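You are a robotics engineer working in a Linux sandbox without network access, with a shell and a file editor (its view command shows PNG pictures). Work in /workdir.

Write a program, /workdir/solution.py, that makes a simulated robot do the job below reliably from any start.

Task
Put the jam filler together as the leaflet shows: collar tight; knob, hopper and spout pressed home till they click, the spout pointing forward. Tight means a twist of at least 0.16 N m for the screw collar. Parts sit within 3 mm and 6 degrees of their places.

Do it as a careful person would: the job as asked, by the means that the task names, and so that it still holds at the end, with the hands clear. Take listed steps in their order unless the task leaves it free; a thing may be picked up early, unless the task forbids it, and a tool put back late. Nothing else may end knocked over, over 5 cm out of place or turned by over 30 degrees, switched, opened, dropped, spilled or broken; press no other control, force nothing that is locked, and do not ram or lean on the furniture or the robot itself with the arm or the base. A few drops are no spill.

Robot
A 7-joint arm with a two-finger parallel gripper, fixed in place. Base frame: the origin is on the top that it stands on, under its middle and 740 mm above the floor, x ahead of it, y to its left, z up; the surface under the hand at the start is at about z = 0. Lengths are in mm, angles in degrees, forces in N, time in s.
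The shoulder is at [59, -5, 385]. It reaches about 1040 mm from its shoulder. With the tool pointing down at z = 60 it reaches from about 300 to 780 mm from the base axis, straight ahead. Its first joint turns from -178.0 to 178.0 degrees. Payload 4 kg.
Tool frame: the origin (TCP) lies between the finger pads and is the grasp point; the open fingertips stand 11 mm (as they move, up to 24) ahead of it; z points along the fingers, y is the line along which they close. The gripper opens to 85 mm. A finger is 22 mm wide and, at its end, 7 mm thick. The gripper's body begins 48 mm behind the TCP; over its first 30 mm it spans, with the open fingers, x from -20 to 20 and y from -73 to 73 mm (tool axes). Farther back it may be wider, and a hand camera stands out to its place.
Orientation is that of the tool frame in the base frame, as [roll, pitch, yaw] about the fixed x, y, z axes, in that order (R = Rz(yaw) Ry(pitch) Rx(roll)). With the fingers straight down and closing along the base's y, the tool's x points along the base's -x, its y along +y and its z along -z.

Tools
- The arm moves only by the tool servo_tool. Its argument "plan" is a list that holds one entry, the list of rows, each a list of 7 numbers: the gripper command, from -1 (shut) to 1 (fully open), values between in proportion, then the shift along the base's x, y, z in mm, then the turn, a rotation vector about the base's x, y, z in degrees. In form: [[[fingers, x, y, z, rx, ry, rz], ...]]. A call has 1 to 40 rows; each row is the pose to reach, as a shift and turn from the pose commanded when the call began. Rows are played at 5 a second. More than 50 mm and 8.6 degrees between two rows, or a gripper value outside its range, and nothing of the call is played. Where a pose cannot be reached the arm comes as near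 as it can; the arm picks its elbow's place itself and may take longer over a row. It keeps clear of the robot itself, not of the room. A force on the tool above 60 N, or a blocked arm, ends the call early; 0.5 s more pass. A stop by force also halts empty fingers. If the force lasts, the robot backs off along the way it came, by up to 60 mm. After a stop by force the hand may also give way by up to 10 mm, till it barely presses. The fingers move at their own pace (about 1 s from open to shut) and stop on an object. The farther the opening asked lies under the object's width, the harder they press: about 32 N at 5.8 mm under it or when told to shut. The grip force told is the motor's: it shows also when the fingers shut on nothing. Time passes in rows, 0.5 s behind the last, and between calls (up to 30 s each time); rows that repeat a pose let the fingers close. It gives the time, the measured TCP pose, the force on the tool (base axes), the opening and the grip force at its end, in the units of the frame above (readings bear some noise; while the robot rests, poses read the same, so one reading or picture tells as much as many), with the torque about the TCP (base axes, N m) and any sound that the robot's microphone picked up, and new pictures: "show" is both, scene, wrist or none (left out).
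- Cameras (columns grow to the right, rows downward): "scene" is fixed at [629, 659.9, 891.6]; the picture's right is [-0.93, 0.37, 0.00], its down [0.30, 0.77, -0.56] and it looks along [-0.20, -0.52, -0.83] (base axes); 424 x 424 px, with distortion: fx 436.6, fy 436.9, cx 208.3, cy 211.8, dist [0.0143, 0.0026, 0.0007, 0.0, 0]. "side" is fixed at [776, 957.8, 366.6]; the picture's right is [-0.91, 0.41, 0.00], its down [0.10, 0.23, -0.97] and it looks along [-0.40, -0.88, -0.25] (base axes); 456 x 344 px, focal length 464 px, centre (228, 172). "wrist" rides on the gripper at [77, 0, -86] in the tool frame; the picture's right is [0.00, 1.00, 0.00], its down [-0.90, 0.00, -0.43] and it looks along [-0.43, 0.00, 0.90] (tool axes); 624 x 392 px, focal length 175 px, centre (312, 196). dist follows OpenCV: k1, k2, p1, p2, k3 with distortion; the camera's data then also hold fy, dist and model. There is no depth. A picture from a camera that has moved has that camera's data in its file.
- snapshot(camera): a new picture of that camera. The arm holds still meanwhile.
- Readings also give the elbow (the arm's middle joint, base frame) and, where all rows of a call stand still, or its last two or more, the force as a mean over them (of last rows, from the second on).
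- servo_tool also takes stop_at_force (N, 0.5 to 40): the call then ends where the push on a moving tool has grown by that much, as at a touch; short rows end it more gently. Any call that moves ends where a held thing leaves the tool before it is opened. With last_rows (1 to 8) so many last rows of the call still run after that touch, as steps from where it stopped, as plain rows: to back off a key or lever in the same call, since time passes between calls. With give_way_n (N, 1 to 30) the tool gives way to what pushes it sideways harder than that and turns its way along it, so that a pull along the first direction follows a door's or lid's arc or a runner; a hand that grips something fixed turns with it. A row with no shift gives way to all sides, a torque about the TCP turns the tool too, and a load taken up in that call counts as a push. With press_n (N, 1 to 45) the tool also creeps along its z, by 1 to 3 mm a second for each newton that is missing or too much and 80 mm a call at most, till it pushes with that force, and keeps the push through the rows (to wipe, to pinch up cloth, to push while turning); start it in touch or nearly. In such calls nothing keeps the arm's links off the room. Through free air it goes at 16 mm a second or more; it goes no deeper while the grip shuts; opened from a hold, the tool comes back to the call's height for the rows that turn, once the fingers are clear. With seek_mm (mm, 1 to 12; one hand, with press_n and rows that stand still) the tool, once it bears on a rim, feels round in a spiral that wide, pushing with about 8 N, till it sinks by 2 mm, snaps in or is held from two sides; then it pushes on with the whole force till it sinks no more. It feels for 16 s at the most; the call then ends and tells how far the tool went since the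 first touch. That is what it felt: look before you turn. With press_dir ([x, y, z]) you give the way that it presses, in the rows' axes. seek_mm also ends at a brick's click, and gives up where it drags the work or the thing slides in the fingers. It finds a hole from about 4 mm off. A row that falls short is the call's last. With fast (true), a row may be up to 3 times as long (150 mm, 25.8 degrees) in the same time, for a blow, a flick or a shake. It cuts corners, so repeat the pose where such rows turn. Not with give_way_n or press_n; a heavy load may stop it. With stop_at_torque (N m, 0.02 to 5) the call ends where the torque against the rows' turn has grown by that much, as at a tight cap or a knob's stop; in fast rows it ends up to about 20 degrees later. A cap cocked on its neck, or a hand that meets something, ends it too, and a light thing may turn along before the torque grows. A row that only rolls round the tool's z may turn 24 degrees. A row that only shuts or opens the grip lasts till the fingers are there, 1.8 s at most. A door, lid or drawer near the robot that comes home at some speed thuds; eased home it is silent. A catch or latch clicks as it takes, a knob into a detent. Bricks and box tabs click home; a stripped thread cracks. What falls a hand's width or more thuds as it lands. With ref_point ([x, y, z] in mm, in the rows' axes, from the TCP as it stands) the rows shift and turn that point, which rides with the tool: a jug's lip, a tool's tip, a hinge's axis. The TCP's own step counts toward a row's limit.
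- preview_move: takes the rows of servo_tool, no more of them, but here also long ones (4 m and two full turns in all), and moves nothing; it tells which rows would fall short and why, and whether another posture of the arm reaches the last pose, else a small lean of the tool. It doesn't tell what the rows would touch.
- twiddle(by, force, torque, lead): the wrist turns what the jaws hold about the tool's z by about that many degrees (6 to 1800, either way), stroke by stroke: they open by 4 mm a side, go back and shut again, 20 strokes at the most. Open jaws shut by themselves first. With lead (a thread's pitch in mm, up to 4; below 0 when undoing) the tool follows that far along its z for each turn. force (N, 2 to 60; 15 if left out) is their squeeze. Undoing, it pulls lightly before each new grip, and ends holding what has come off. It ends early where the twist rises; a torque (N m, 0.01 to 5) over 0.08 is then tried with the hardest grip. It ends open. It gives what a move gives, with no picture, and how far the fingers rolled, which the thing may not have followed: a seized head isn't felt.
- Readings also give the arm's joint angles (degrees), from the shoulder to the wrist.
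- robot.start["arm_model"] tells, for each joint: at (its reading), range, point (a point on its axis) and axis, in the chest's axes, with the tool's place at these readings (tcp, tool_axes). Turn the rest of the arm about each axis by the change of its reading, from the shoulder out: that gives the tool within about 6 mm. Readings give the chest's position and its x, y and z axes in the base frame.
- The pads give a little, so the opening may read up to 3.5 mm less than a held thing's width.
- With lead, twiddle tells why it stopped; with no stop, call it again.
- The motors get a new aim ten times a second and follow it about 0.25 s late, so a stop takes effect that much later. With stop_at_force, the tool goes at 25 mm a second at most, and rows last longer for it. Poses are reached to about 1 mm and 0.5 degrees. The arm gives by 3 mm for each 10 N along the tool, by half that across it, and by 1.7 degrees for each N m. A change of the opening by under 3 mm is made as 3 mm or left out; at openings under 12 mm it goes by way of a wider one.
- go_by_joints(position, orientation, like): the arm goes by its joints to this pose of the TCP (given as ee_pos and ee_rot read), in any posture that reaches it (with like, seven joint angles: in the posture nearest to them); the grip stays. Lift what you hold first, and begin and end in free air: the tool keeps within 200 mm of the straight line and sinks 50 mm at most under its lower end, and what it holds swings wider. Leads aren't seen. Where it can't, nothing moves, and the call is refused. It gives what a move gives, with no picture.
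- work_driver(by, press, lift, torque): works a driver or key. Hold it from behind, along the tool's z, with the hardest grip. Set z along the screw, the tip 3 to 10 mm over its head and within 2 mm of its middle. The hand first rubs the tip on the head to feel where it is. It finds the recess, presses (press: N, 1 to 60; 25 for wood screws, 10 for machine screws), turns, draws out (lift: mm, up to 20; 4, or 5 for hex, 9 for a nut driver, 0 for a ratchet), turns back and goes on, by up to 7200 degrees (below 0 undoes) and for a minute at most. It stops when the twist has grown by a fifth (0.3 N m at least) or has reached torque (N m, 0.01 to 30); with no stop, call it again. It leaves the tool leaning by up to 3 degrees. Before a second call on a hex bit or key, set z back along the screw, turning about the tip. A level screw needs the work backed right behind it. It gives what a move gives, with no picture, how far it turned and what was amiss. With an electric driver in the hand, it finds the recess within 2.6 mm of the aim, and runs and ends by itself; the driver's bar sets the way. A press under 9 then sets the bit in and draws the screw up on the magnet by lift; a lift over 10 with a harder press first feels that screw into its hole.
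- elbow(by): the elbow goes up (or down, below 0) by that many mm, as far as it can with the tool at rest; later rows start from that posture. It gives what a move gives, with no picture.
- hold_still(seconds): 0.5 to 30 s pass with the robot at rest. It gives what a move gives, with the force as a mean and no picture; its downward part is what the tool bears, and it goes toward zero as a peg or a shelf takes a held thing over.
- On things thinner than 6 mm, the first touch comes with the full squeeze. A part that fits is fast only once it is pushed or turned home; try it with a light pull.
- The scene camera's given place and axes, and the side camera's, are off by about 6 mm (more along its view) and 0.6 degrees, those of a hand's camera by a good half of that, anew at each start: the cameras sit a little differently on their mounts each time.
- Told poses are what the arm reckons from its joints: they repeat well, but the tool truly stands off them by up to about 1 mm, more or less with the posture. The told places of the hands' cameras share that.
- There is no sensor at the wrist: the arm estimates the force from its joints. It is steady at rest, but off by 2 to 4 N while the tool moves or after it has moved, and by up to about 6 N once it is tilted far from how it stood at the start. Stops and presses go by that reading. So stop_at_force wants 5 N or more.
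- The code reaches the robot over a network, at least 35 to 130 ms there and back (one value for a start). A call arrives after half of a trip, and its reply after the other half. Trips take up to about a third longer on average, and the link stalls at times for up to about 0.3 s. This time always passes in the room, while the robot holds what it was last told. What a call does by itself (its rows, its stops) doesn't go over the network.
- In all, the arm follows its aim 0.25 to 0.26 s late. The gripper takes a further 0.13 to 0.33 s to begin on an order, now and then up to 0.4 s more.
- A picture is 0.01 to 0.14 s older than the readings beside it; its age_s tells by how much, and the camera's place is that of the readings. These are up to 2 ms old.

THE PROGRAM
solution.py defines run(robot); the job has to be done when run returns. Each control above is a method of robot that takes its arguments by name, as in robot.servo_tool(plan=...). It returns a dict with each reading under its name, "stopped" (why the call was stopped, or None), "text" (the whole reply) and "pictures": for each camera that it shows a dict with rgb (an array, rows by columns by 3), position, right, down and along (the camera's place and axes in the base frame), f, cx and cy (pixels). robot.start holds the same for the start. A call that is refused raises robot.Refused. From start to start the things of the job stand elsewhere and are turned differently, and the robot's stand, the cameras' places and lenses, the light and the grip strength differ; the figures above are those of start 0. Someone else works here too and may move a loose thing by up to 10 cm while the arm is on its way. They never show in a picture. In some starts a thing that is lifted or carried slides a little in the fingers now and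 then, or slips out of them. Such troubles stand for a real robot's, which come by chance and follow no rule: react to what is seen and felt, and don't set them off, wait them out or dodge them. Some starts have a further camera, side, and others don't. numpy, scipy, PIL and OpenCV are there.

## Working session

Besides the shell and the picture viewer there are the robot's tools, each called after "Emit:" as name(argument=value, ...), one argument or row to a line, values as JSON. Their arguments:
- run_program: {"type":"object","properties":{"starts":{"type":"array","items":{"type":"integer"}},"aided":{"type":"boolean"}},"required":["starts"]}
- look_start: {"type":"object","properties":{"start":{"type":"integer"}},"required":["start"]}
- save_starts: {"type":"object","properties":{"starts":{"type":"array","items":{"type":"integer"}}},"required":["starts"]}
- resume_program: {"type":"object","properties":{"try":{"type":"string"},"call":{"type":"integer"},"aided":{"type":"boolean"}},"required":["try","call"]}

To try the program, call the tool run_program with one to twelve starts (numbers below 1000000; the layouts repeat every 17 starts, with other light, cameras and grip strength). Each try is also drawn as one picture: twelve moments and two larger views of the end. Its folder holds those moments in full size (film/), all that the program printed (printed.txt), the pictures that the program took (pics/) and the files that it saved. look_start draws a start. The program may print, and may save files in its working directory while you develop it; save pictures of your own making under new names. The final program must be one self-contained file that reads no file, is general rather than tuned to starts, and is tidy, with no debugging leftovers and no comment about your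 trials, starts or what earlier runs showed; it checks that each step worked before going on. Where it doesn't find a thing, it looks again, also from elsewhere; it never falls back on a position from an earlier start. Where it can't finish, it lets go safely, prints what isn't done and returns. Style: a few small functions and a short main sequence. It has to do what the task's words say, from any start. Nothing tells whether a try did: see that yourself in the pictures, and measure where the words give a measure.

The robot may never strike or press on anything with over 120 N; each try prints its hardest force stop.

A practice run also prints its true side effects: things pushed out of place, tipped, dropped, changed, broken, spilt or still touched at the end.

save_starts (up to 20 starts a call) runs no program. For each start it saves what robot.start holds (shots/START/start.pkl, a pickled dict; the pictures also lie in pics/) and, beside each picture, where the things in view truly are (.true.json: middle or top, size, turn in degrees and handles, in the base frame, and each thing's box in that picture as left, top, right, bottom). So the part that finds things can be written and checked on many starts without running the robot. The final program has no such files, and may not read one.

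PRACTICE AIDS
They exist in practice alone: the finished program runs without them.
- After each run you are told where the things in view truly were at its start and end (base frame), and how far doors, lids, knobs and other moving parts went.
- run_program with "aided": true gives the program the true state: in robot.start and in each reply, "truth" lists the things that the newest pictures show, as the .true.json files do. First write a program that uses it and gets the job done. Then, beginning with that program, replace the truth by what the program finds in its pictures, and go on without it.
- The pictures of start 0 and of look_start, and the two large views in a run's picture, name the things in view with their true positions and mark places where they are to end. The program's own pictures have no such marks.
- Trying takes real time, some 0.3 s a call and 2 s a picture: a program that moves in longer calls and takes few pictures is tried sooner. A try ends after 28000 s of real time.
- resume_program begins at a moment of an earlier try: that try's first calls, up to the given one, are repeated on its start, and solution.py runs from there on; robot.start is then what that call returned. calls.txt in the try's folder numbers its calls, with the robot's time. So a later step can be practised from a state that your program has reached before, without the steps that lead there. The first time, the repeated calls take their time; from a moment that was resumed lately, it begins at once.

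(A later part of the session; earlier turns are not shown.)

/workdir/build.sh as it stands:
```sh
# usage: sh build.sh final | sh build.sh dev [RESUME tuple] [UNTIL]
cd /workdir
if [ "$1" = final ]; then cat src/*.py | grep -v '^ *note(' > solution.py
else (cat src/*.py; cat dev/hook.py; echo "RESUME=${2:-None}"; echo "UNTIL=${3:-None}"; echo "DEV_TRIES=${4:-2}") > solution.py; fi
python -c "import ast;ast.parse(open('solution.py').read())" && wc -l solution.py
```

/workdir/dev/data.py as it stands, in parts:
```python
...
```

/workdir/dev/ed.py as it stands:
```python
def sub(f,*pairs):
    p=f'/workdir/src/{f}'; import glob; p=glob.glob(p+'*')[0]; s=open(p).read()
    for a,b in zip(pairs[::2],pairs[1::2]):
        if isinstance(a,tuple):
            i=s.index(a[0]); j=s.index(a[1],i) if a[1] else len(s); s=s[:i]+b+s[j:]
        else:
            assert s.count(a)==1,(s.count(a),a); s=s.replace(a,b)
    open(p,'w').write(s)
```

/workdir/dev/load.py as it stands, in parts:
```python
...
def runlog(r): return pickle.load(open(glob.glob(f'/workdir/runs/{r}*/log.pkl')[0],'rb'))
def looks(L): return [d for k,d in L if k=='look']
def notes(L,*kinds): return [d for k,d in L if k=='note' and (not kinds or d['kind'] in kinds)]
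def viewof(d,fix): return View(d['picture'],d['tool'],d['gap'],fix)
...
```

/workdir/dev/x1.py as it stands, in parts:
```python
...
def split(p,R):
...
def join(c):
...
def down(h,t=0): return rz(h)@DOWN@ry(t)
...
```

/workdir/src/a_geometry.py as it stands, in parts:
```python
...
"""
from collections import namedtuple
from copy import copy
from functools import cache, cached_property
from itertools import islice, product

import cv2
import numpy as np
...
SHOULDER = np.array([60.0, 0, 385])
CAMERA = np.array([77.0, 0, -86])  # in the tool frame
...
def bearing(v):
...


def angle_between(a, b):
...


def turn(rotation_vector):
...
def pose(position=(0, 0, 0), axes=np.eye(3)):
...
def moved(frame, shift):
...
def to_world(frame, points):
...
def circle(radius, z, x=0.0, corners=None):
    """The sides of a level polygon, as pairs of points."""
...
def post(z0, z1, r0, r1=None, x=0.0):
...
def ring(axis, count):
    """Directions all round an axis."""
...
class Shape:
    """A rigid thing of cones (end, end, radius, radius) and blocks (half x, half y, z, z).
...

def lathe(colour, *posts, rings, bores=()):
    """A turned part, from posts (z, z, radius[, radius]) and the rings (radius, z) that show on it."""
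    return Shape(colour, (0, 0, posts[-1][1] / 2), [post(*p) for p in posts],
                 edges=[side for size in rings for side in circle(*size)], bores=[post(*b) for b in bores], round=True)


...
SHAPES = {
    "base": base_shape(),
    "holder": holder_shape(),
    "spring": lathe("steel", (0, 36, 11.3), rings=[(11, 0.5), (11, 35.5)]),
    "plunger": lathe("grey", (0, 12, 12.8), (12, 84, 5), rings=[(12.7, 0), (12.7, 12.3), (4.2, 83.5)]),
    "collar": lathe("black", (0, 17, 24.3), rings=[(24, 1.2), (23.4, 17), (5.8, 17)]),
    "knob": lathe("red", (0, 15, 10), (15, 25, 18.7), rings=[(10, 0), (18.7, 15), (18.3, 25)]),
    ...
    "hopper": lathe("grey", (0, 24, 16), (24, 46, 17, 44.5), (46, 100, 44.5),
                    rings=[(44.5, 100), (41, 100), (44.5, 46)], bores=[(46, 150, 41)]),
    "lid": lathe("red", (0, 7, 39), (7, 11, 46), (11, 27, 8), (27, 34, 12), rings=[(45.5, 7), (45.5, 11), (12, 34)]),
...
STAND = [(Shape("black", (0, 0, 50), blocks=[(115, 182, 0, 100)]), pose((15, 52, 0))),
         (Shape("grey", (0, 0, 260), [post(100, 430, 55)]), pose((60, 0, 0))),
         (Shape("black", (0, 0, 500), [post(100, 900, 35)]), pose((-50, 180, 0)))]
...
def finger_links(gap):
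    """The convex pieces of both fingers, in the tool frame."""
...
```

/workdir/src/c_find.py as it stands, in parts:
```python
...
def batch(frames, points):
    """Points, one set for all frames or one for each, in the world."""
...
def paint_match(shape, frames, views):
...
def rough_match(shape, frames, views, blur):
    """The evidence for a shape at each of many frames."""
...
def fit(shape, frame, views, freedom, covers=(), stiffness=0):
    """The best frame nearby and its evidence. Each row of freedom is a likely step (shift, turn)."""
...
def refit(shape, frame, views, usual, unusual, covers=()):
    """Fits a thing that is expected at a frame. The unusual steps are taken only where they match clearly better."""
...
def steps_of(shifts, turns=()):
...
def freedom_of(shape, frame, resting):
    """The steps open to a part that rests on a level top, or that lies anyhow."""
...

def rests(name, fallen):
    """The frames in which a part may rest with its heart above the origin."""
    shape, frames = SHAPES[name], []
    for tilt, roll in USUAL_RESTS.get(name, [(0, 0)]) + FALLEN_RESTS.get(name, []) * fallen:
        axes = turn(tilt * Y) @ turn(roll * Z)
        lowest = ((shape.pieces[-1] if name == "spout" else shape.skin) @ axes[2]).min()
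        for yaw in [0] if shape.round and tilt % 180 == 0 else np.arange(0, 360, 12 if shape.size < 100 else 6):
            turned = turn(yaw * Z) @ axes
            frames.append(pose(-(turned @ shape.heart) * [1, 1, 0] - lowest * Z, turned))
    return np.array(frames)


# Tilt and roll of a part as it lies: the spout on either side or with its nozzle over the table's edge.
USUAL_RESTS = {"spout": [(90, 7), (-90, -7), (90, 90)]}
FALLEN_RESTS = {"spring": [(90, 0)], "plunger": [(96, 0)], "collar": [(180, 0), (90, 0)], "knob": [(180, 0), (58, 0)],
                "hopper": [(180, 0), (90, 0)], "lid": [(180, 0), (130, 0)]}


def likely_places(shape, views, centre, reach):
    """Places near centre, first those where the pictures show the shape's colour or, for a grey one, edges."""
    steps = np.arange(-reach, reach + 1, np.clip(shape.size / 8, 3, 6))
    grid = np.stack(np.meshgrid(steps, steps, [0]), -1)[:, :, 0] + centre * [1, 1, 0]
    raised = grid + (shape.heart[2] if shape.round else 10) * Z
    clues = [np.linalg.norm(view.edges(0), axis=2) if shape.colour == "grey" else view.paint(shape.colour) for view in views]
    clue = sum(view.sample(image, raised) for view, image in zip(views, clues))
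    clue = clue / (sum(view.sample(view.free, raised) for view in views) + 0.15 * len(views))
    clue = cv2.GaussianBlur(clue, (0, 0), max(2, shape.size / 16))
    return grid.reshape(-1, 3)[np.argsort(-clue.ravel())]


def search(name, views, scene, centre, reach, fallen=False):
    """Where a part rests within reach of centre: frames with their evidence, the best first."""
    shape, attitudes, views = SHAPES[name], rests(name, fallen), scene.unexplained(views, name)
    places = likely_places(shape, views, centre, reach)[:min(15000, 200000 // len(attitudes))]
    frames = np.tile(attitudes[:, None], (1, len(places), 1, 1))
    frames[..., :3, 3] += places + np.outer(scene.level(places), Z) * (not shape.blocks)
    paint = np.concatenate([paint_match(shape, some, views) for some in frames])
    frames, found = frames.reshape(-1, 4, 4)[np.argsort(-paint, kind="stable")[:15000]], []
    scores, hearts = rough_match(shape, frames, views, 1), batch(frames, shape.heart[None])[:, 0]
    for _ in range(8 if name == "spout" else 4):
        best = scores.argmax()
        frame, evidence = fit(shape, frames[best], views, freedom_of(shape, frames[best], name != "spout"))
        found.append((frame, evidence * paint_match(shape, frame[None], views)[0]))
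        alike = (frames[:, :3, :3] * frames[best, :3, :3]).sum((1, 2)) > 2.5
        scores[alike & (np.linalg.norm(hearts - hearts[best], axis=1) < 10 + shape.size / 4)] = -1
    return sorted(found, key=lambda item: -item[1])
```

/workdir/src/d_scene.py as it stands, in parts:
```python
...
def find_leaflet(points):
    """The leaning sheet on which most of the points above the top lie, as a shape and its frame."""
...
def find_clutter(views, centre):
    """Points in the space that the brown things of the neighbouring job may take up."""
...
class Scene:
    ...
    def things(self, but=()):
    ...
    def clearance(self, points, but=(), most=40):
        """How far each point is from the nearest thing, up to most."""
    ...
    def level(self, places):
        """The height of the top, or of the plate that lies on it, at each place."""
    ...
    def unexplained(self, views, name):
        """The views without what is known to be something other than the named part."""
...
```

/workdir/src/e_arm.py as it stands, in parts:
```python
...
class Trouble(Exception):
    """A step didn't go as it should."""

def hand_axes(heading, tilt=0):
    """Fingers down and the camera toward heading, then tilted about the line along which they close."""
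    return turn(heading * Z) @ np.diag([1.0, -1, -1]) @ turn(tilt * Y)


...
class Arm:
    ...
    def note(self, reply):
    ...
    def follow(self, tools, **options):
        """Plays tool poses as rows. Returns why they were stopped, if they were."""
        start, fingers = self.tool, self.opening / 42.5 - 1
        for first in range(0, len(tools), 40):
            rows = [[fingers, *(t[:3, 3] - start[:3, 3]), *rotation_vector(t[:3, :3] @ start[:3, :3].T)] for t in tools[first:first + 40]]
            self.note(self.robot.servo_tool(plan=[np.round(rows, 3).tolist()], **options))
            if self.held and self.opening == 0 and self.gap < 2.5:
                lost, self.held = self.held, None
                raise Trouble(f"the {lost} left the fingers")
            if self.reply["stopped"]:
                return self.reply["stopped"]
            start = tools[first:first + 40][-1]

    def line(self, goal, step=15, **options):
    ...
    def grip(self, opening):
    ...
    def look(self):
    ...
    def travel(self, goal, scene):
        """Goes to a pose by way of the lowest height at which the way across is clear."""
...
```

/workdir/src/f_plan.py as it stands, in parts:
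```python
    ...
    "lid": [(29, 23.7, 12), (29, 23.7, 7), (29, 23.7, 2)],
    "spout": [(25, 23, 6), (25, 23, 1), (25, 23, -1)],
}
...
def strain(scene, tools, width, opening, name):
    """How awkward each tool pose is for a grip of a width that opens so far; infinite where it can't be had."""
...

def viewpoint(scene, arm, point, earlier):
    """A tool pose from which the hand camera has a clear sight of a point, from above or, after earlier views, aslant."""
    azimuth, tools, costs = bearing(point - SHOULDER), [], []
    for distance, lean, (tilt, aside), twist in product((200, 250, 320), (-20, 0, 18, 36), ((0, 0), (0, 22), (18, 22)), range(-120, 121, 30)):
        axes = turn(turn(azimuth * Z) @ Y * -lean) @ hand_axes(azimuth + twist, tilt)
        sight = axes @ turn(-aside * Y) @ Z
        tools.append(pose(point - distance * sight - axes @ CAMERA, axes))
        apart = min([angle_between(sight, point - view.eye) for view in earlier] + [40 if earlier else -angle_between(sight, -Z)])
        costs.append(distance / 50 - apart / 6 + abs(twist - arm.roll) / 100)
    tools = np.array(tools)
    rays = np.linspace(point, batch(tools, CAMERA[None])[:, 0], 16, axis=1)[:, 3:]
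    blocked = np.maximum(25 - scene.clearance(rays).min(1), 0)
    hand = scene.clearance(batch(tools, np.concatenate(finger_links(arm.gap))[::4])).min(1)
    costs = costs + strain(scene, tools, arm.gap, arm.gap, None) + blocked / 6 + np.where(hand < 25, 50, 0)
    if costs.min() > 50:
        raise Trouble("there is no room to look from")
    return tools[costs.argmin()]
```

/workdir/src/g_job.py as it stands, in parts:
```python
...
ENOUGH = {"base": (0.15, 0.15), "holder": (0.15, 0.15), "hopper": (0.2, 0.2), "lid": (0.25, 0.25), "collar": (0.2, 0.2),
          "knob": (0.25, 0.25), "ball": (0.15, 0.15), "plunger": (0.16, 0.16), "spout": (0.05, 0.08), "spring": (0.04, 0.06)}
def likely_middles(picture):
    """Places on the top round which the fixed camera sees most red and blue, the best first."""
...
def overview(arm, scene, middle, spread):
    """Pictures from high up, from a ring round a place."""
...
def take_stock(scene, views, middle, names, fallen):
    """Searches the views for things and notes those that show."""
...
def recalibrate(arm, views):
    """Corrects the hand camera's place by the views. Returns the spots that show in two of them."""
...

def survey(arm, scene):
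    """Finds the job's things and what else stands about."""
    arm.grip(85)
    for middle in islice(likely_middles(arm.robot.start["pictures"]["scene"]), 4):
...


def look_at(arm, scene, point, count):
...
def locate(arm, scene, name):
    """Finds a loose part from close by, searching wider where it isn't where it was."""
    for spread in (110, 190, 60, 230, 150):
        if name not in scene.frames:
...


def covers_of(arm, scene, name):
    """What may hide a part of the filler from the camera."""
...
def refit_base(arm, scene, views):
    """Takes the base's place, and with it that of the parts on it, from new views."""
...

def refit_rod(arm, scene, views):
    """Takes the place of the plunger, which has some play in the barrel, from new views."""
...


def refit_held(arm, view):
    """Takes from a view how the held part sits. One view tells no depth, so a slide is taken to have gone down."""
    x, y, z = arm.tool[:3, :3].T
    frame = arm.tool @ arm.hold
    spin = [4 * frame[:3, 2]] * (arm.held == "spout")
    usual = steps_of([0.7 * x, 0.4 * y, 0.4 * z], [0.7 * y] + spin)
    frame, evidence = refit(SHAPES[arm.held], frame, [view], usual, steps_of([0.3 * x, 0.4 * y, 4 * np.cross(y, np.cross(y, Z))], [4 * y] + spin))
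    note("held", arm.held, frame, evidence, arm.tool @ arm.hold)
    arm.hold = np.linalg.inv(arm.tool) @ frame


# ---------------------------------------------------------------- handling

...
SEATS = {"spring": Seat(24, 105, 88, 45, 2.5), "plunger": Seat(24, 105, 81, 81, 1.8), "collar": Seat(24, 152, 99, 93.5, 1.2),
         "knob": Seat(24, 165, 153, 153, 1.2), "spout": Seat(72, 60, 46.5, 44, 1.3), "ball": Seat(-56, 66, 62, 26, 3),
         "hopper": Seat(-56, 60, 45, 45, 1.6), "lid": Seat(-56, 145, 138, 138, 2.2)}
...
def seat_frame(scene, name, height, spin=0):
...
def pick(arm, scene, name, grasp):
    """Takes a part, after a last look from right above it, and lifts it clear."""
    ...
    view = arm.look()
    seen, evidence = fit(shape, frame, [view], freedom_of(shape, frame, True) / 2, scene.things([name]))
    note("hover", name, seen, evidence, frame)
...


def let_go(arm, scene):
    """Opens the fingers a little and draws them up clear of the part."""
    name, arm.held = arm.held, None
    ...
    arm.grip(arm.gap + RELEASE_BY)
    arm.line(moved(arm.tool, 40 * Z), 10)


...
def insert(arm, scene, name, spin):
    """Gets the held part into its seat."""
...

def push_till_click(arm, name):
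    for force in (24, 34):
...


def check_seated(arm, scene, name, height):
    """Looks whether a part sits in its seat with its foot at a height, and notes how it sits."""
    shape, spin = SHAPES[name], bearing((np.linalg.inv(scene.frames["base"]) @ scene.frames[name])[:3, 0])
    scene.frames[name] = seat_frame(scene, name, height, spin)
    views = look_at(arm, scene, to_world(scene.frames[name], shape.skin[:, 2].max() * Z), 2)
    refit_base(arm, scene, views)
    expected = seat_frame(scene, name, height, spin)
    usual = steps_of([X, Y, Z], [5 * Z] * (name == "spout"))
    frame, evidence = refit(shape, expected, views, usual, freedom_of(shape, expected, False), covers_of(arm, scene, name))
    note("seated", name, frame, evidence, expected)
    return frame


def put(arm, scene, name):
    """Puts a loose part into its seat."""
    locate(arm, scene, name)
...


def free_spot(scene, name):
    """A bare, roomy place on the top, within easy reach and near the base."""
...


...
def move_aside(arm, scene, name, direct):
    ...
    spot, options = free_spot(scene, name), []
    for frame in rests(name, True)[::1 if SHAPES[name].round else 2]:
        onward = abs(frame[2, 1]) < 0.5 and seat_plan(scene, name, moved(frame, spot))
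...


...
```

View /workdir/v/a.png

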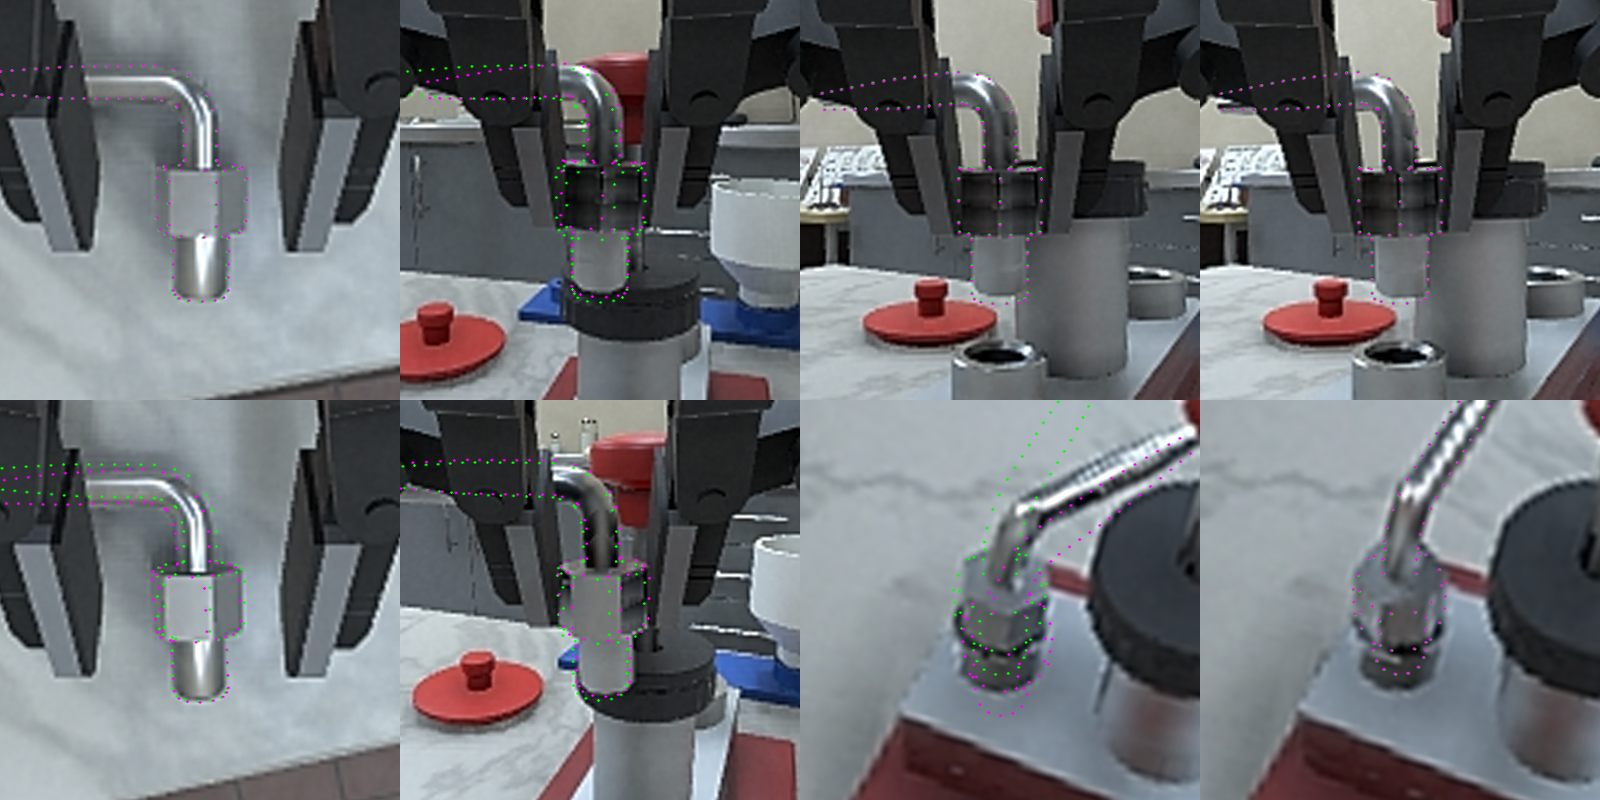

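```bash
cd /workdir && cat > /tmp/e.py <<'E'
exec(open('/workdir/dev/ed.py').read())
sub('a_','''def lathe(colour, *posts, rings, bores=()):''','''def lathe(colour, *posts, rings, bores=(), spots=()):''',
'''    return Shape(colour, (0, 0, posts[-1][1] / 2), [post(*p) for p in posts],
                 edges=[side for size in rings for side in circle(*size)], bores=[post(*b) for b in bores], round=True)''',
'''    return Shape(colour, (0, 0, posts[-1][1] / 2), [post(*p) for p in posts], spots=spots, round=True,
                 edges=[side for size in rings for side in circle(*size)], bores=[post(*b) for b in bores])''',
'''bores=[(46, 150, 41)]),''','''bores=[(46, 150, 41)], spots=32 * ring(Z, 10) + 65 * Z),''')
sub('f_','"spout": [(25, 23, 6), (25, 23, 1), (25, 23, -1)],','"spout": [(25, 23, 6), (23, 23, 1), (22, 23, -1), (25, 23, -1)],')
sub('c_',('def rests(','def likely_places'),'''def rests(name, fallen):
    """For each way in which a part may rest, its frames at all headings, with its heart above the origin."""
    shape, ways = SHAPES[name], []
    for tilt, roll in USUAL_RESTS.get(name, [(0, 0)]) + FALLEN_RESTS.get(name, []) * fallen:
        axes = turn(tilt * Y) @ turn(roll * Z)
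        lowest = ((shape.pieces[-1] if name == "spout" else shape.skin) @ axes[2]).min()
        yaws = [0] if shape.round and tilt % 180 == 0 else np.arange(0, 360, 12 if shape.size < 100 else 6)
        ways.append(np.array([pose(-(a @ shape.heart) * [1, 1, 0] - lowest * Z, a) for a in turn(np.outer(yaws, Z)) @ axes]))
    return ways


# Tilt and roll of a part as it lies: the spout on either side or with its nozzle over the table's edge.
USUAL_RESTS = {"spout": [(90, 7), (-90, -7), (90, 90)]}
FALLEN_RESTS = {"spring": [(90, 0)], "plunger": [(96, 0)], "collar": [(180, 0), (90, 0)], "knob": [(180, 0), (58, 0)],
                "hopper": [(180, 0), (90, 0)], "lid": [(180, 0), (130, 0)]}


''',
('def search(',None),'''def candidates(shape, attitudes, places, views):
    """The frames at which a shape's colour shows best, from all of its attitudes at the likeliest places."""
    frames = np.tile(attitudes[:, None], (1, min(len(places), 20000, 100000 // len(attitudes)), 1, 1))
    frames[..., :3, 3] += places[:frames.shape[1]]
    paint = np.minimum([paint_match(shape, some, views) for some in frames], 0.8)
    return frames.transpose(1, 0, 2, 3).reshape(-1, 4, 4)[np.argsort(-paint.T.ravel(), kind="stable")[:15000]]


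def search(name, views, scene, centre, reach, fallen=False):
    """The frame in which a part most likely rests within reach of centre, and the evidence for it."""
    shape, views, found = SHAPES[name], scene.unexplained(views, name), []
    places = likely_places(shape, views, centre, reach)
    places += np.outer(scene.level(places), Z) * (not shape.blocks)
    for attitudes in rests(name, fallen):
        frames = candidates(shape, attitudes, places, views)
        scores, hearts = rough_match(shape, frames, views, 1), batch(frames, shape.heart[None])[:, 0]
        for _ in range(4):
            best = scores.argmax()
            frame, evidence = fit(shape, frames[best], views, freedom_of(shape, frames[best], name != "spout"))
            found.append((frame, evidence * paint_match(shape, frame[None], views)[0]))
            alike = (frames[:, :3, :3] * frames[best, :3, :3]).sum((1, 2)) > 2.5
            scores[alike & (np.linalg.norm(hearts - hearts[best], axis=1) < 10 + shape.size / 4)] = -1
    return max(found, key=lambda item: item[1])
''')
s=open('/workdir/src/g_job.py').read()
import re
s=re.sub(r'(search\(.*\))\[0\]',r'\1',s); open('/workdir/src/g_job.py','w').write(s)
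sub('g_',('def refit_held(','# ---------------------------------------------------------------- handling'),'''def refit_held(arm, view):
    """Takes from a view how the held part sits. One view tells no depth, so a slide is taken to have gone down."""
    x, y, z = arm.tool[:3, :3].T
    frame = arm.tool @ arm.hold
    swing = 3 * frame[:3, 2] if arm.held == "spout" else 0.7 * y
    frame, evidence = refit(SHAPES[arm.held], frame, [view], steps_of([0.7 * x, 0.4 * y, 0.4 * z], [swing]),
                            steps_of([0.3 * x, 0.4 * y, 4 * np.cross(y, np.cross(y, Z))], [5 * swing]))
    note("held", arm.held, frame, evidence, arm.tool @ arm.hold, text=arm.gap)
    arm.hold = np.linalg.inv(arm.tool) @ frame


''',
'''draws them up clear of the part''','''draws them back clear of the part''',
'''    arm.line(moved(arm.tool, 40 * Z), 10)''','''    arm.line(arm.tool @ pose(-40 * Z), 10)''',
('def check_seated(','def put('),'''def check_seated(arm, scene, name, height):
    """Looks whether a part sits in its seat with its foot at a height, and notes how it sits."""
    shape = SHAPES[name]
    scene.frames[name] = seat_frame(scene, name, height)
    views = look_at(arm, scene, to_world(scene.frames[name], shape.skin[:, 2].max() * Z), 2)
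    refit_base(arm, scene, views)
    frames = np.array([seat_frame(scene, name, height, spin) for spin in range(0, 360, 360 if shape.round else 3)])
    expected = frames[rough_match(shape, frames, views, 1).argmax()]
    usual = steps_of([X, Y, Z], [] if shape.round else [2 * X, 2 * Y, 3 * Z])
    frame, evidence = fit(shape, expected, views, usual, covers_of(arm, scene, name), 0.01)
    note("seated", name, frame, evidence, expected, text=f"paint {paint_match(shape, frame[None], views)[0]:.2f}")
    return frame


''',
'''rests(name, True)[::1 if SHAPES[name].round else 2]''','''np.concatenate(rests(name, True))[::1 if SHAPES[name].round else 2]''',
'for spread in (110, 190, 60, 230, 150)','for spread in (150, 220, 80, 260, 120)')
E
python /tmp/e.py; cat dev/t1.py dev/par.sh; sh build.sh dev "('018_start2',353)" None 2
```

```text
exec(open('/workdir/dev/load.py').read())
FIX=pickle.load(open('/workdir/dev/fix.pkl','rb'))
def centre_of(n,F):
    sk=SHAPES[n].skin; return to_world(F,(sk.min(0)+sk.max(0))/2)
for s in eval(sys.argv[1]):
    S,T=survey(s); V=[View(p,toolof(l),l['finger_gap'],FIX[s]) for p,l in S]
    c=np.mean([l['ee_pos'] for p,l in S],0); out=[]
    sc=Scene()
    P,miss,sine=triangulate(feature_matches(V)); lf=find_leaflet(P[(abs(miss)<1)&(sine>.12)]); sc.others=STAND+lf
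    cl=find_clutter(V,c); 
    out.append(f"leaf {lf[0][0].blocks[0][0]:.0f} {to_local(lf[0][1],np.array(T['leaflet']['centre'])).round()} {wrap(bearing(lf[0][1][:3,0])-T['leaflet']['yaw']):.0f} cl {len(cl)}")
    cache=f'/workdir/dev/fr{s}.pkl'
    names=['base','holder','hopper','lid','collar','knob','ball','plunger','spout','spring']
    if len(sys.argv)>2:
        sc.frames=pickle.load(open(cache,'rb')); names=sys.argv[2].split(',')
        for n in names: sc.frames.pop(n,None)
    for n in names:
        t=time.time(); r=search(n,V,sc,c,420); sc.frames[n]=r[0][0]
        e=[np.linalg.norm((centre_of(n,F)-T[n]['centre'])) for F,_ in r]
        wrong=max([x for (F,x),d in zip(r,e) if d>12]+[0]); right=max([x for (F,x),d in zip(r,e) if d<=12]+[0])
        if n in('spout','spring','plunger') or e[0]>12 or wrong>.6*right: out.append(f"{n[:4]} {e[0]:.1f} {right:.2f}/{wrong:.2f}"+(f" {time.time()-t:.0f}s" if s==0 else ''))
    if len(sys.argv)==2: pickle.dump(sc.frames,open(cache,'wb'))
    print(s,' | '.join(out),flush=True)
export OMP_NUM_THREADS=1 OPENBLAS_NUM_THREADS=1
(python $1 "range(0,17,2)" $2 > v/o1.txt 2>&1 &  python $1 "range(1,17,2)" $2 > v/o2.txt 2>&1; wait); sort -n -s v/o1.txt v/o2.txt
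1300 solution.py
```

Emit:
resume_program(
  try="018_start2",
  call=353,
  aided=true,
)

```text
start 2: the program ran to its end; ended at 743 s after 68 calls; force stops 0; side effects: none; picture: runs/019_start2/film.png
truly, at the start (base frame, mm): jam filler base middle [512.0, 37.0, 53.0], turned -133.0 degrees; spring middle [399.0, 178.0, 18.0], turned -157.0 degrees; plunger middle [340.0, -16.0, 42.0], turned -50.0 degrees; valve ball middle [430.0, -96.0, 9.0], turned 115.0 degrees; hopper lid middle [470.0, 218.0, 17.0], turned 45.0 degrees; screw collar middle [373.0, 107.0, 9.0], turned 21.0 degrees; red plunger knob middle [318.0, -84.0, 14.0], turned 166.0 degrees; spout middle [509.0, 317.0, 7.0], turned -57.0 degrees; jam hopper middle [696.0, 136.0, 60.0], turned 45.0 degrees; parts holder middle [643.0, 188.0, 13.0], turned -135.0 degrees; leaflet middle [626.0, -175.0, 133.0], turned -135.0 degrees
truly, at the end (base frame, mm): jam filler base middle [512.0, 37.0, 53.0], turned -133.0 degrees; plunger middle [495.0, 19.0, 123.0], turned -32.0 degrees; valve ball middle [549.0, 79.0, 35.0], turned 37.0 degrees; hopper lid middle [551.0, 78.0, 155.0], turned 92.0 degrees; screw collar middle [495.0, 19.0, 102.0], turned 27.0 degrees; red plunger knob middle [495.0, 19.0, 167.0], turned 168.0 degrees; spout middle [432.0, 52.0, 22.0], turned 114.0 degrees; jam hopper middle [550.0, 77.0, 95.0], turned -119.0 degrees; parts holder middle [643.0, 188.0, 13.0], turned -135.0 degrees; leaflet middle [626.0, -175.0, 133.0], turned -135.0 degrees
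The jam filler is put together.
```

```bash
cd /workdir && cut -c1-170 runs/019_start2/trace.txt; cat > /tmp/a.py <<'E'
exec(open('/workdir/dev/load.py').read())
L=runlog('019_start2'); last=None
for k,d in L:
    if k in('move','look') and d['call']>=350:
        t=d['truth']['spout']
        if t['centre']!=last: print(d['call'],t['centre'],t['tilt'])
        last=t['centre']
E
python /tmp/a.py
```

```text
--- 353 put hopper
357 382s close hopper 0.47 err [0.9 0.1 0. ] tilt 0/0 
357 382s plan hopper 2.77  tilt 0 width 5 rank 0.0
360 388s hover hopper 0.45 err [ 0.9 -0.2  0. ] tilt 0/0 d [ 0.  -0.3  0. ] 
369 410s held hopper 0.33 err [ 0.9  1.6 -0.9] tilt 0/0 d [ 1.6  1.7 -0.8] 5.1
369 410s refit base 0.38 err [ 1.1  0.7 -0. ] tilt 0/0 yaw -0.1 
371 414s held hopper 0.35 err [ 0.2  0.9 -0.6] tilt 0/0 d [-0.1  0.2  0. ] 5.1
371 414s refit base 0.45 err [ 1.2  0.8 -0.1] tilt 0/0 yaw -0.1 
376 424s lower hopper -0.31  False [-0.4 -0.1] [-0.8, 0.6, 4.4]
382 437s refit base 0.23 err [ 1.1  0.8 -0.1] tilt 0/0 yaw -0.1 
382 440s wider base 0.21 err [ 0.9  0.7 -0.5] tilt 0/0 yaw -0.1 
382 440s seated hopper 0.50 err [ 0.7  0.9 -0.8] tilt 0/0 d [-0.5 -0.6  0.2] paint 0.95
--- 382 press_home hopper
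390      * ['heard: snap'] None [554.6, 79.0, 111.0] 0.0
390 462s push hopper 24.00  True [-6.2, -1.1, 22.6]
--- 391 put lid
395 473s close lid 0.43 err [1.  0.6 0. ] tilt 0/0 
395 474s plan lid 3.01  tilt 0 width 23.7 rank 0.0
398 478s hover lid 0.44 err [1.1 0.2 0. ] tilt 0/0 d [ 0.1 -0.5  0. ] 
407 488s held lid 0.48 err [0.6 1.2 0.2] tilt 0/0 d [ 0.2  0.  -0.1] 23.7
407 488s refit base 0.32 err [ 0.9  0.8 -0.5] tilt 0/0 yaw -0.1 
409 490s held lid 0.51 err [1.  1.  0.1] tilt 0/0 d [ 0.1  0.  -0. ] 23.7
409 490s refit base 0.36 err [ 1.2  1.  -0.5] tilt 0/0 yaw -0.1 
414 496s lower lid 0.28  True [ 0.5 -0.1] [-1.7, -0.1, 1.1]
420 504s refit base 0.30 err [ 1.2  0.7 -0.5] tilt 0/0 yaw -0.1 
420 504s seated lid 0.44 err [ 0.9  0.6 -0.3] tilt 0/0 d [ 0.4 -0.1 -0.3] paint 0.94
The jam filler is put together.
350 [444.0, 2.0, 74.0] 0
354 [432.0, 52.0, 22.0] 139
```

View /workdir/runs/019_start2/film.png

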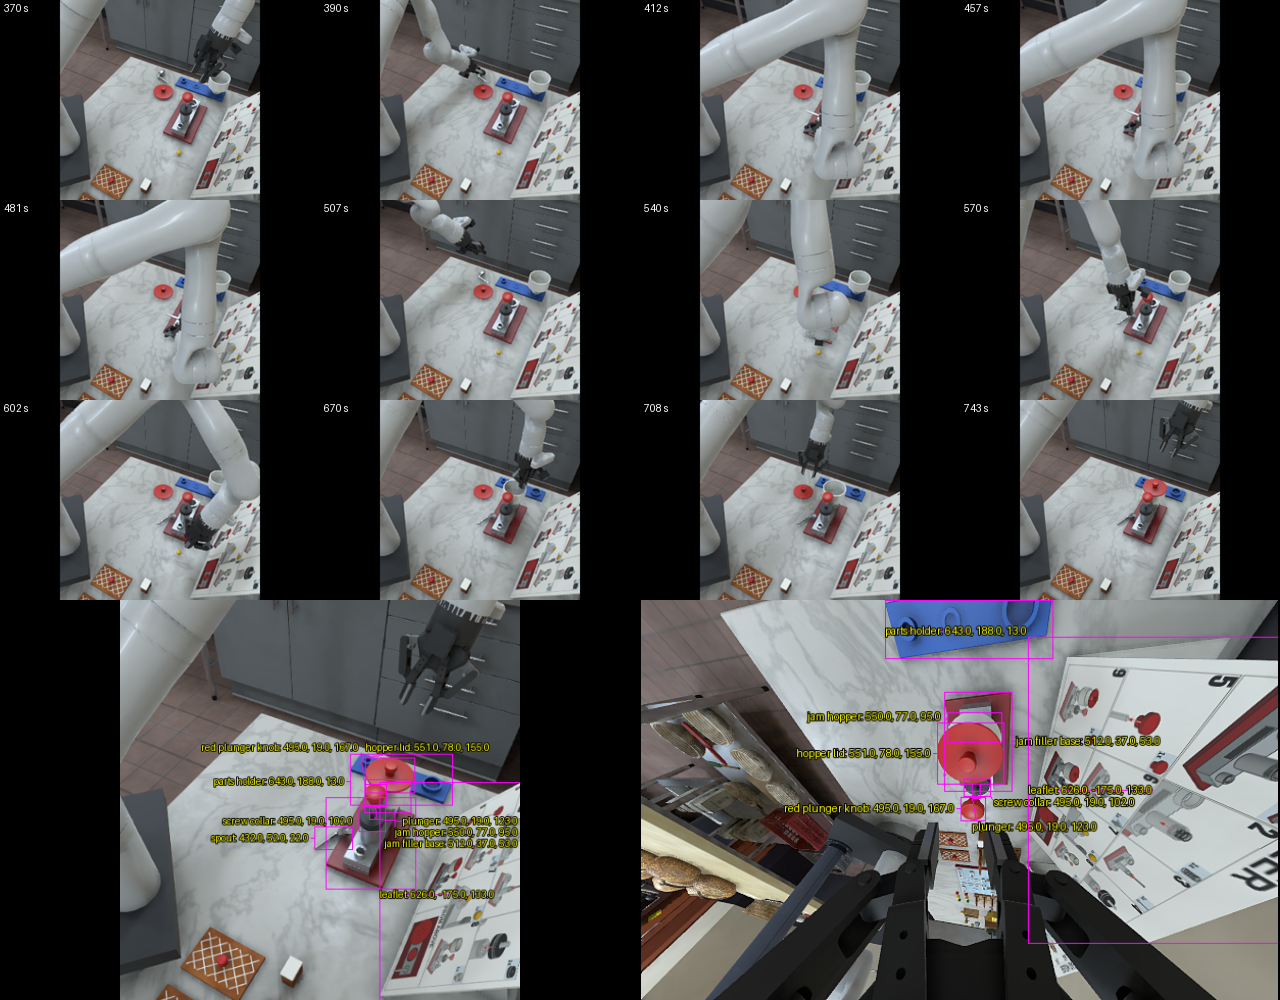

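```bash
cd /workdir
cat > dev/t12.py <<'E'
exec(open('/workdir/dev/load.py').read())
def ev(name,F,V,covers):
    sh=SHAPES[name]; usual=steps_of([X,Y,Z],[] if sh.round else [2*X,2*Y,3*Z])
    f,e=fit(sh,F,V,usual,covers,.01); return e,paint_match(sh,f[None],V)[0],(f-F)[2,3]
for r in sys.argv[1].split(','):
    L=runlog(r); D=looks(L); prev=None
    for n in notes(L,'seated'):
        name=n['name']; k=[i for i,d in enumerate(D) if d['call']==n['call']][0]; V=[viewof(d,n['fix']) for d in D[k-1:k+1]]
        cov=[(SHAPES[o],n['frames'][o]) for o in ['base',*n['fitted']] if o!=name]; F=n['before']
        s=f"{r} {name:8s}"+''.join(' | %+d: %.2f %.2f %+.1f'%(dz,*ev(name,moved(F,-dz*Z),V,cov)) for dz in (0,3,7))
        s+=' | absent %.2f %.2f %+.1f'%ev(name,F,prev or [viewof(d,n['fix']) for d in D[7:9]],cov)
        print(s); prev=V
E
python dev/t12.py 019_start2,016_start10; grep twiddle runs/016_start10/trace.txt | cut -c1-400
```

```text
019_start2 spring   | +0: 0.25 0.08 +0.1 | +3: 0.28 0.08 +0.0 | +7: 0.29 0.10 +0.1 | absent 0.00 0.12 -0.0
019_start2 plunger  | +0: 0.29 0.95 -0.2 | +3: 0.27 0.95 +0.7 | +7: 0.25 0.95 +0.2 | absent 0.11 0.95 +0.7
019_start2 collar   | +0: 0.36 0.48 -1.9 | +3: 0.43 0.48 -1.1 | +7: 0.45 0.48 +0.4 | absent 0.08 0.37 -0.3
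019_start2 collar   | +0: 0.50 0.48 -0.4 | +3: 0.49 0.48 +0.9 | +7: 0.42 0.48 +2.3 | absent 0.39 0.48 +2.2
019_start2 knob     | +0: 0.48 0.95 -0.2 | +3: 0.47 0.95 +1.1 | +7: 0.35 0.95 +1.2 | absent 0.17 0.00 +0.0
019_start2 spout    | +0: 0.08 0.45 -0.2 | +3: 0.08 0.45 +0.1 | +7: 0.06 0.46 -0.3 | absent 0.01 0.39 +0.4
019_start2 spout    | +0: 0.35 0.69 +0.1 | +3: 0.34 0.69 -0.0 | +7: 0.34 0.69 +0.3 | absent 0.08 0.45 -0.2
019_start2 ball     | +0: 0.30 0.60 +1.2 | +3: 0.24 0.48 -0.9 | +7: 0.50 0.48 +0.0 | absent 0.15 0.00 +2.0
019_start2 hopper   | +0: 0.50 0.95 +0.2 | +3: 0.46 0.95 +1.6 | +7: 0.33 0.95 +0.8 | absent 0.00 0.62 -0.0
019_start2 lid      | +0: 0.44 0.94 -0.3 | +3: 0.43 0.93 +0.7 | +7: 0.36 0.92 +1.2 | absent 0.18 0.00 -0.5
016_start10 spring   | +0: 0.26 0.40 +0.6 | +3: 0.28 0.42 -0.1 | +7: 0.22 0.41 +0.3 | absent 0.00 0.22 -0.0
016_start10 plunger  | +0: 0.24 0.95 -0.0 | +3: 0.22 0.95 +0.3 | +7: 0.19 0.95 +0.3 | absent 0.12 0.95 -0.1
016_start10 collar   | +0: 0.42 0.48 -1.1 | +3: 0.46 0.48 -0.6 | +7: 0.47 0.48 +0.3 | absent 0.05 0.00 -0.1
016_start10 collar   | +0: 0.45 0.48 -0.4 | +3: 0.46 0.48 +0.4 | +7: 0.40 0.48 +1.4 | absent 0.44 0.48 +0.9
016_start10 knob     | +0: 0.48 0.95 -0.2 | +3: 0.48 0.95 +0.1 | +7: 0.45 0.95 +0.6 | absent -0.01 0.00 +0.2
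126 405s twiddle collar 119.40  61.5, 38.8, 69.7, -39.2, 61.4, -161.4] | elbow: [354.1, 226.9, 582.0] | chest position: [-0.1, -0.0, 384.8] | chest axes: [[1.0, 0.0, 0.0], [0.0, 1.0, 0.0], [0.0, 0.0, 1.0]] | fingers rolled: 720.0 | strokes: 5
127 464s twiddle collar 117.50  598.8] | chest position: [-0.1, -0.0, 384.8] | chest axes: [[1.0, 0.0, 0.0], [0.0, 1.0, 0.0], [0.0, 0.0, 1.0]] | fingers rolled: 322.0 | strokes: 4 | stopped: the twist at the wrist rose to the torque asked for
```

```bash
cd /workdir && cat > /tmp/e.py <<'E'
exec(open('/workdir/dev/ed.py').read())
sub('a_','rings=[(24, 1.2), (23.4, 17), (5.8, 17)])','rings=[(24, 1.2), (23.4, 17), (5.8, 17)], spots=13 * ring(Z, 8) + 11 * Z)',
'from collections import namedtuple\n','from collections import namedtuple\nfrom contextlib import suppress\n',
'from itertools import islice, product\n','from itertools import islice, product\nfrom operator import itemgetter\n')
sub('c_','''            found.append((frame, evidence * paint_match(shape, frame[None], views)[0]))''','''            found.append((frame, evidence * paint_match(shape, frame[None], views)[0] * (1 if way < usual else 0.85)))''',
'    for attitudes in rests(name, fallen):','    usual = len(rests(name, False))\n    for way, attitudes in enumerate(rests(name, fallen)):',
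'max(found, key=lambda item: item[1])','max(found, key=itemgetter(1))')
sub('f_',('def viewpoint(',None),'''def viewpoint(scene, arm, point, slant, earlier):
    """A tool pose from which the hand camera has a clear sight of a point, at a slant and unlike the earlier views."""
    azimuth, tools, costs = bearing(point - SHOULDER), [], []
    sights = turn([[0, 0, 0], [0, -22, 0], [45, -12, 0], [-45, -12, 0]]) @ Z
    for distance, lean, tilt, twist, aside in product((200, 250, 320), (-20, 0, 18, 36), (0, 18), range(-120, 121, 30), sights):
        axes = turn(turn(azimuth * Z) @ Y * -lean) @ hand_axes(azimuth + twist, tilt)
        sight = axes @ aside
        tools.append(pose(point - distance * sight - axes @ CAMERA, axes))
        apart = min([angle_between(sight, point - view.eye) for view in earlier] + [45])
        costs.append(distance / 50 + (abs(angle_between(sight, -Z) - slant) - apart) / 6 + abs(twist - arm.roll) / 100)
    tools = np.array(tools)
    rays = np.linspace(point, batch(tools, CAMERA[None])[:, 0], 16, axis=1)[:, 3:]
    blocked = np.maximum(25 - scene.clearance(rays).min(1), 0)
    fingers = batch(tools, np.concatenate(finger_links(arm.gap))[::4])
    room = np.minimum(scene.clearance(fingers).min(1), fingers[..., 2].min(1) - 15)
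    costs = costs + strain(scene, tools, arm.gap, arm.gap, None) + blocked / 6 + np.where(room < 25, np.inf, 0)
    if costs.min() == np.inf:
        raise Trouble("there is no room to look from")
    return tools[costs.argmin()]
''')
sub('e_','''                lost, self.held = self.held, None
                raise Trouble(f"the {lost} left the fingers")''','''                lost, self.held = self.held, None
                raise Lost(f"the {lost} left the fingers")''',
'''def hand_axes(''','''class Lost(Trouble):
    """A part slipped out of the fingers."""


def hand_axes(''')
sub('g_',
('def survey(','def refit_rod('),'''def survey(arm, scene, name):
    """Finds the base, the parts and what else stands about."""
    arm.grip(85)
    for middle in islice(likely_middles(arm.robot.start["pictures"]["scene"]), 4):
        views = overview(arm, scene, middle, 150)
        scene.others = STAND + find_leaflet(recalibrate(arm, views))
        scene.views, scene.clutter = views, cKDTree(np.r_[find_clutter(views, middle), scene.clutter.data])
        take_stock(scene, views, middle, [name], False)
        if name in scene.frames:
            take_stock(scene, views, middle, [other for other in ENOUGH if other != name], False)
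            close = look_at(arm, scene, to_world(scene.frames[name], [0, -70, 20]), (0, 35, 35, 35))
            scene.others = STAND + find_leaflet(recalibrate(arm, views + close))
            return refit_base(arm, scene, close)
    raise Trouble("the filler's base wasn't found")


def look_at(arm, scene, point, slants):
    views = []
    for slant in slants:
        arm.travel(viewpoint(scene, arm, point, slant, views), scene)
        views.append(arm.look())
    return views


def heart_of(scene, name):
    return to_world(scene.frames[name], SHAPES[name].heart)


def fit_anyhow(scene, name, frame, views):
    """Fits a part that may lean on something."""
    shape, views = SHAPES[name], scene.unexplained(views, name)
    frame, evidence = fit(shape, frame, views, 1.5 * freedom_of(shape, frame, False), stiffness=0.002)
    return frame, evidence * paint_match(shape, frame[None], views)[0]


def look_closely(arm, scene, name):
    """Looks for a part where it was last seen, then round about. Tells whether it is about where it was."""
    place = heart_of(scene, name)
    views = look_at(arm, scene, place, (0, 40, 40) if name == "spout" else (0, 40))
    frame, evidence = search(name, views, scene, place, 60 if name == "spout" else 20, True)
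    note("close", name, frame, evidence)
    if evidence < ENOUGH[name][1]:
        starts = scene.frames[name], search(name, views, scene, place, 180, True)[0]
        frame, evidence = max((fit_anyhow(scene, name, start, views) for start in starts), key=itemgetter(1))
        note("wider", name, frame, evidence)
    if evidence < ENOUGH[name][1]:
        del scene.frames[name]
        return False
    scene.frames[name] = frame
    return np.linalg.norm(heart_of(scene, name) - place) < 25


def locate(arm, scene, name):
    """Finds a loose part from close by, looking over the whole place again where it isn't near."""
    for spread in (150, 220, 80, 260, 120):
        if name not in scene.frames:
            middle = to_world(scene.frames["base"], -60 * Y)
            take_stock(scene, overview(arm, scene, middle, spread), middle, [name], True)
        if name in scene.frames and look_closely(arm, scene, name):
            return
    raise Trouble(f"the {name} wasn't found")


def covers_of(arm, scene, name):
    """What may hide a thing from the camera."""
    return scene.things([name, arm.held]) + ([(SHAPES[arm.held], arm.tool @ arm.hold)] if arm.held else [])


def refit_base(arm, scene, views):
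    """Takes the base's place, and with it that of the parts on it, from new views. Returns the change."""
    old, usual = scene.frames["base"], steps_of([X, Y, 0.7 * Z], [0.3 * Z])
    frame, evidence = refit(SHAPES["base"], old, views, usual, steps_of([4 * X, 4 * Y], [2 * Z]), covers_of(arm, scene, "base"))
    note("refit", "base", frame, evidence)
    if evidence < 0.25:
        frame, evidence = max((frame, evidence), search("base", views, scene, old[:3, 3], 150), key=itemgetter(1))
        note("wider", "base", frame, evidence)
    if evidence < ENOUGH["base"][1]:
        raise Trouble("the base isn't in sight")
    change = frame @ np.linalg.inv(old)
    for name in ["base", *scene.fitted]:
        scene.frames[name] = change @ scene.frames[name]
    return change


''',
'freedom_of(shape, frame, True) / 2, scene.things([name]))','freedom_of(shape, frame, True) / 2, covers_of(arm, scene, name))',
('def push_till_click','def free_spot'),'''def sits(arm, scene, name, height, leeway=3):
    """Looks whether a part sits in its seat with its foot at a height, and notes how it sits."""
    shape, sunk = SHAPES[name], name in ("spring", "ball")
    scene.frames[name] = seat_frame(scene, name, height)
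    views = look_at(arm, scene, to_world(scene.frames[name], shape.skin[:, 2].max() * Z), (0,) if sunk else (55, 0))
    refit_base(arm, scene, views)
    frames = np.array([seat_frame(scene, name, height, spin) for spin in range(0, 360, 360 if shape.round else 3)])
    expected = frames[rough_match(shape, frames, views, 1).argmax()]
    steps = steps_of([X, Y, Z if sunk else 4 * Z], [] if shape.round else [2 * X, 2 * Y, 3 * Z])
    frame, evidence = fit(shape, expected, views, steps, covers_of(arm, scene, name), 0.005)
    coloured = shape.colour == "steel" or paint_match(shape, frame[None], views)[0] > 0.3
    note("seated", name, frame, evidence, expected, text=f"paint {paint_match(shape, frame[None], views)[0]:.2f}")
    scene.frames[name] = frame
    return coloured and evidence > 0.13 and np.linalg.norm((frame - expected)[:3, 3]) < leeway + 2 * sunk


def carry(arm, scene, name):
    """Takes a loose part to its seat and lets it go there. Forgets where the part is if it slips out."""
    try:
        plan = make_ready(arm, scene, name)
        note("plan", name, plan.goal, plan.cost, text=f"tilt {angle_between((plan.goal @ plan.grasp.tool)[:3, 2], -Z):.0f} width {plan.grasp.width} rank {plan.grasp.cost}")
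        pick(arm, scene, name, plan.grasp)
        insert(arm, scene, name, spin_of(scene, plan.goal))
        let_go(arm, scene)
    except Lost:
        del scene.frames[name]
        raise


def put(arm, scene, name):
    """Puts a loose part into its seat, unless it has fallen into it."""
    height, leeway = (102, 7) if name == "collar" else (SEATS[name].end, 3)
    if name not in scene.frames and not sits(arm, scene, name, height, leeway):
        del scene.frames[name]
    elif name in scene.frames and on_seat(scene, name):
        return scene.fitted.append(name)
    carry(arm, scene, name)
    if not sits(arm, scene, name, height, leeway):
        raise Trouble(f"the {name} doesn't sit right")
    scene.fitted.append(name)


''')
E
echo
```

```text
(no output)
```

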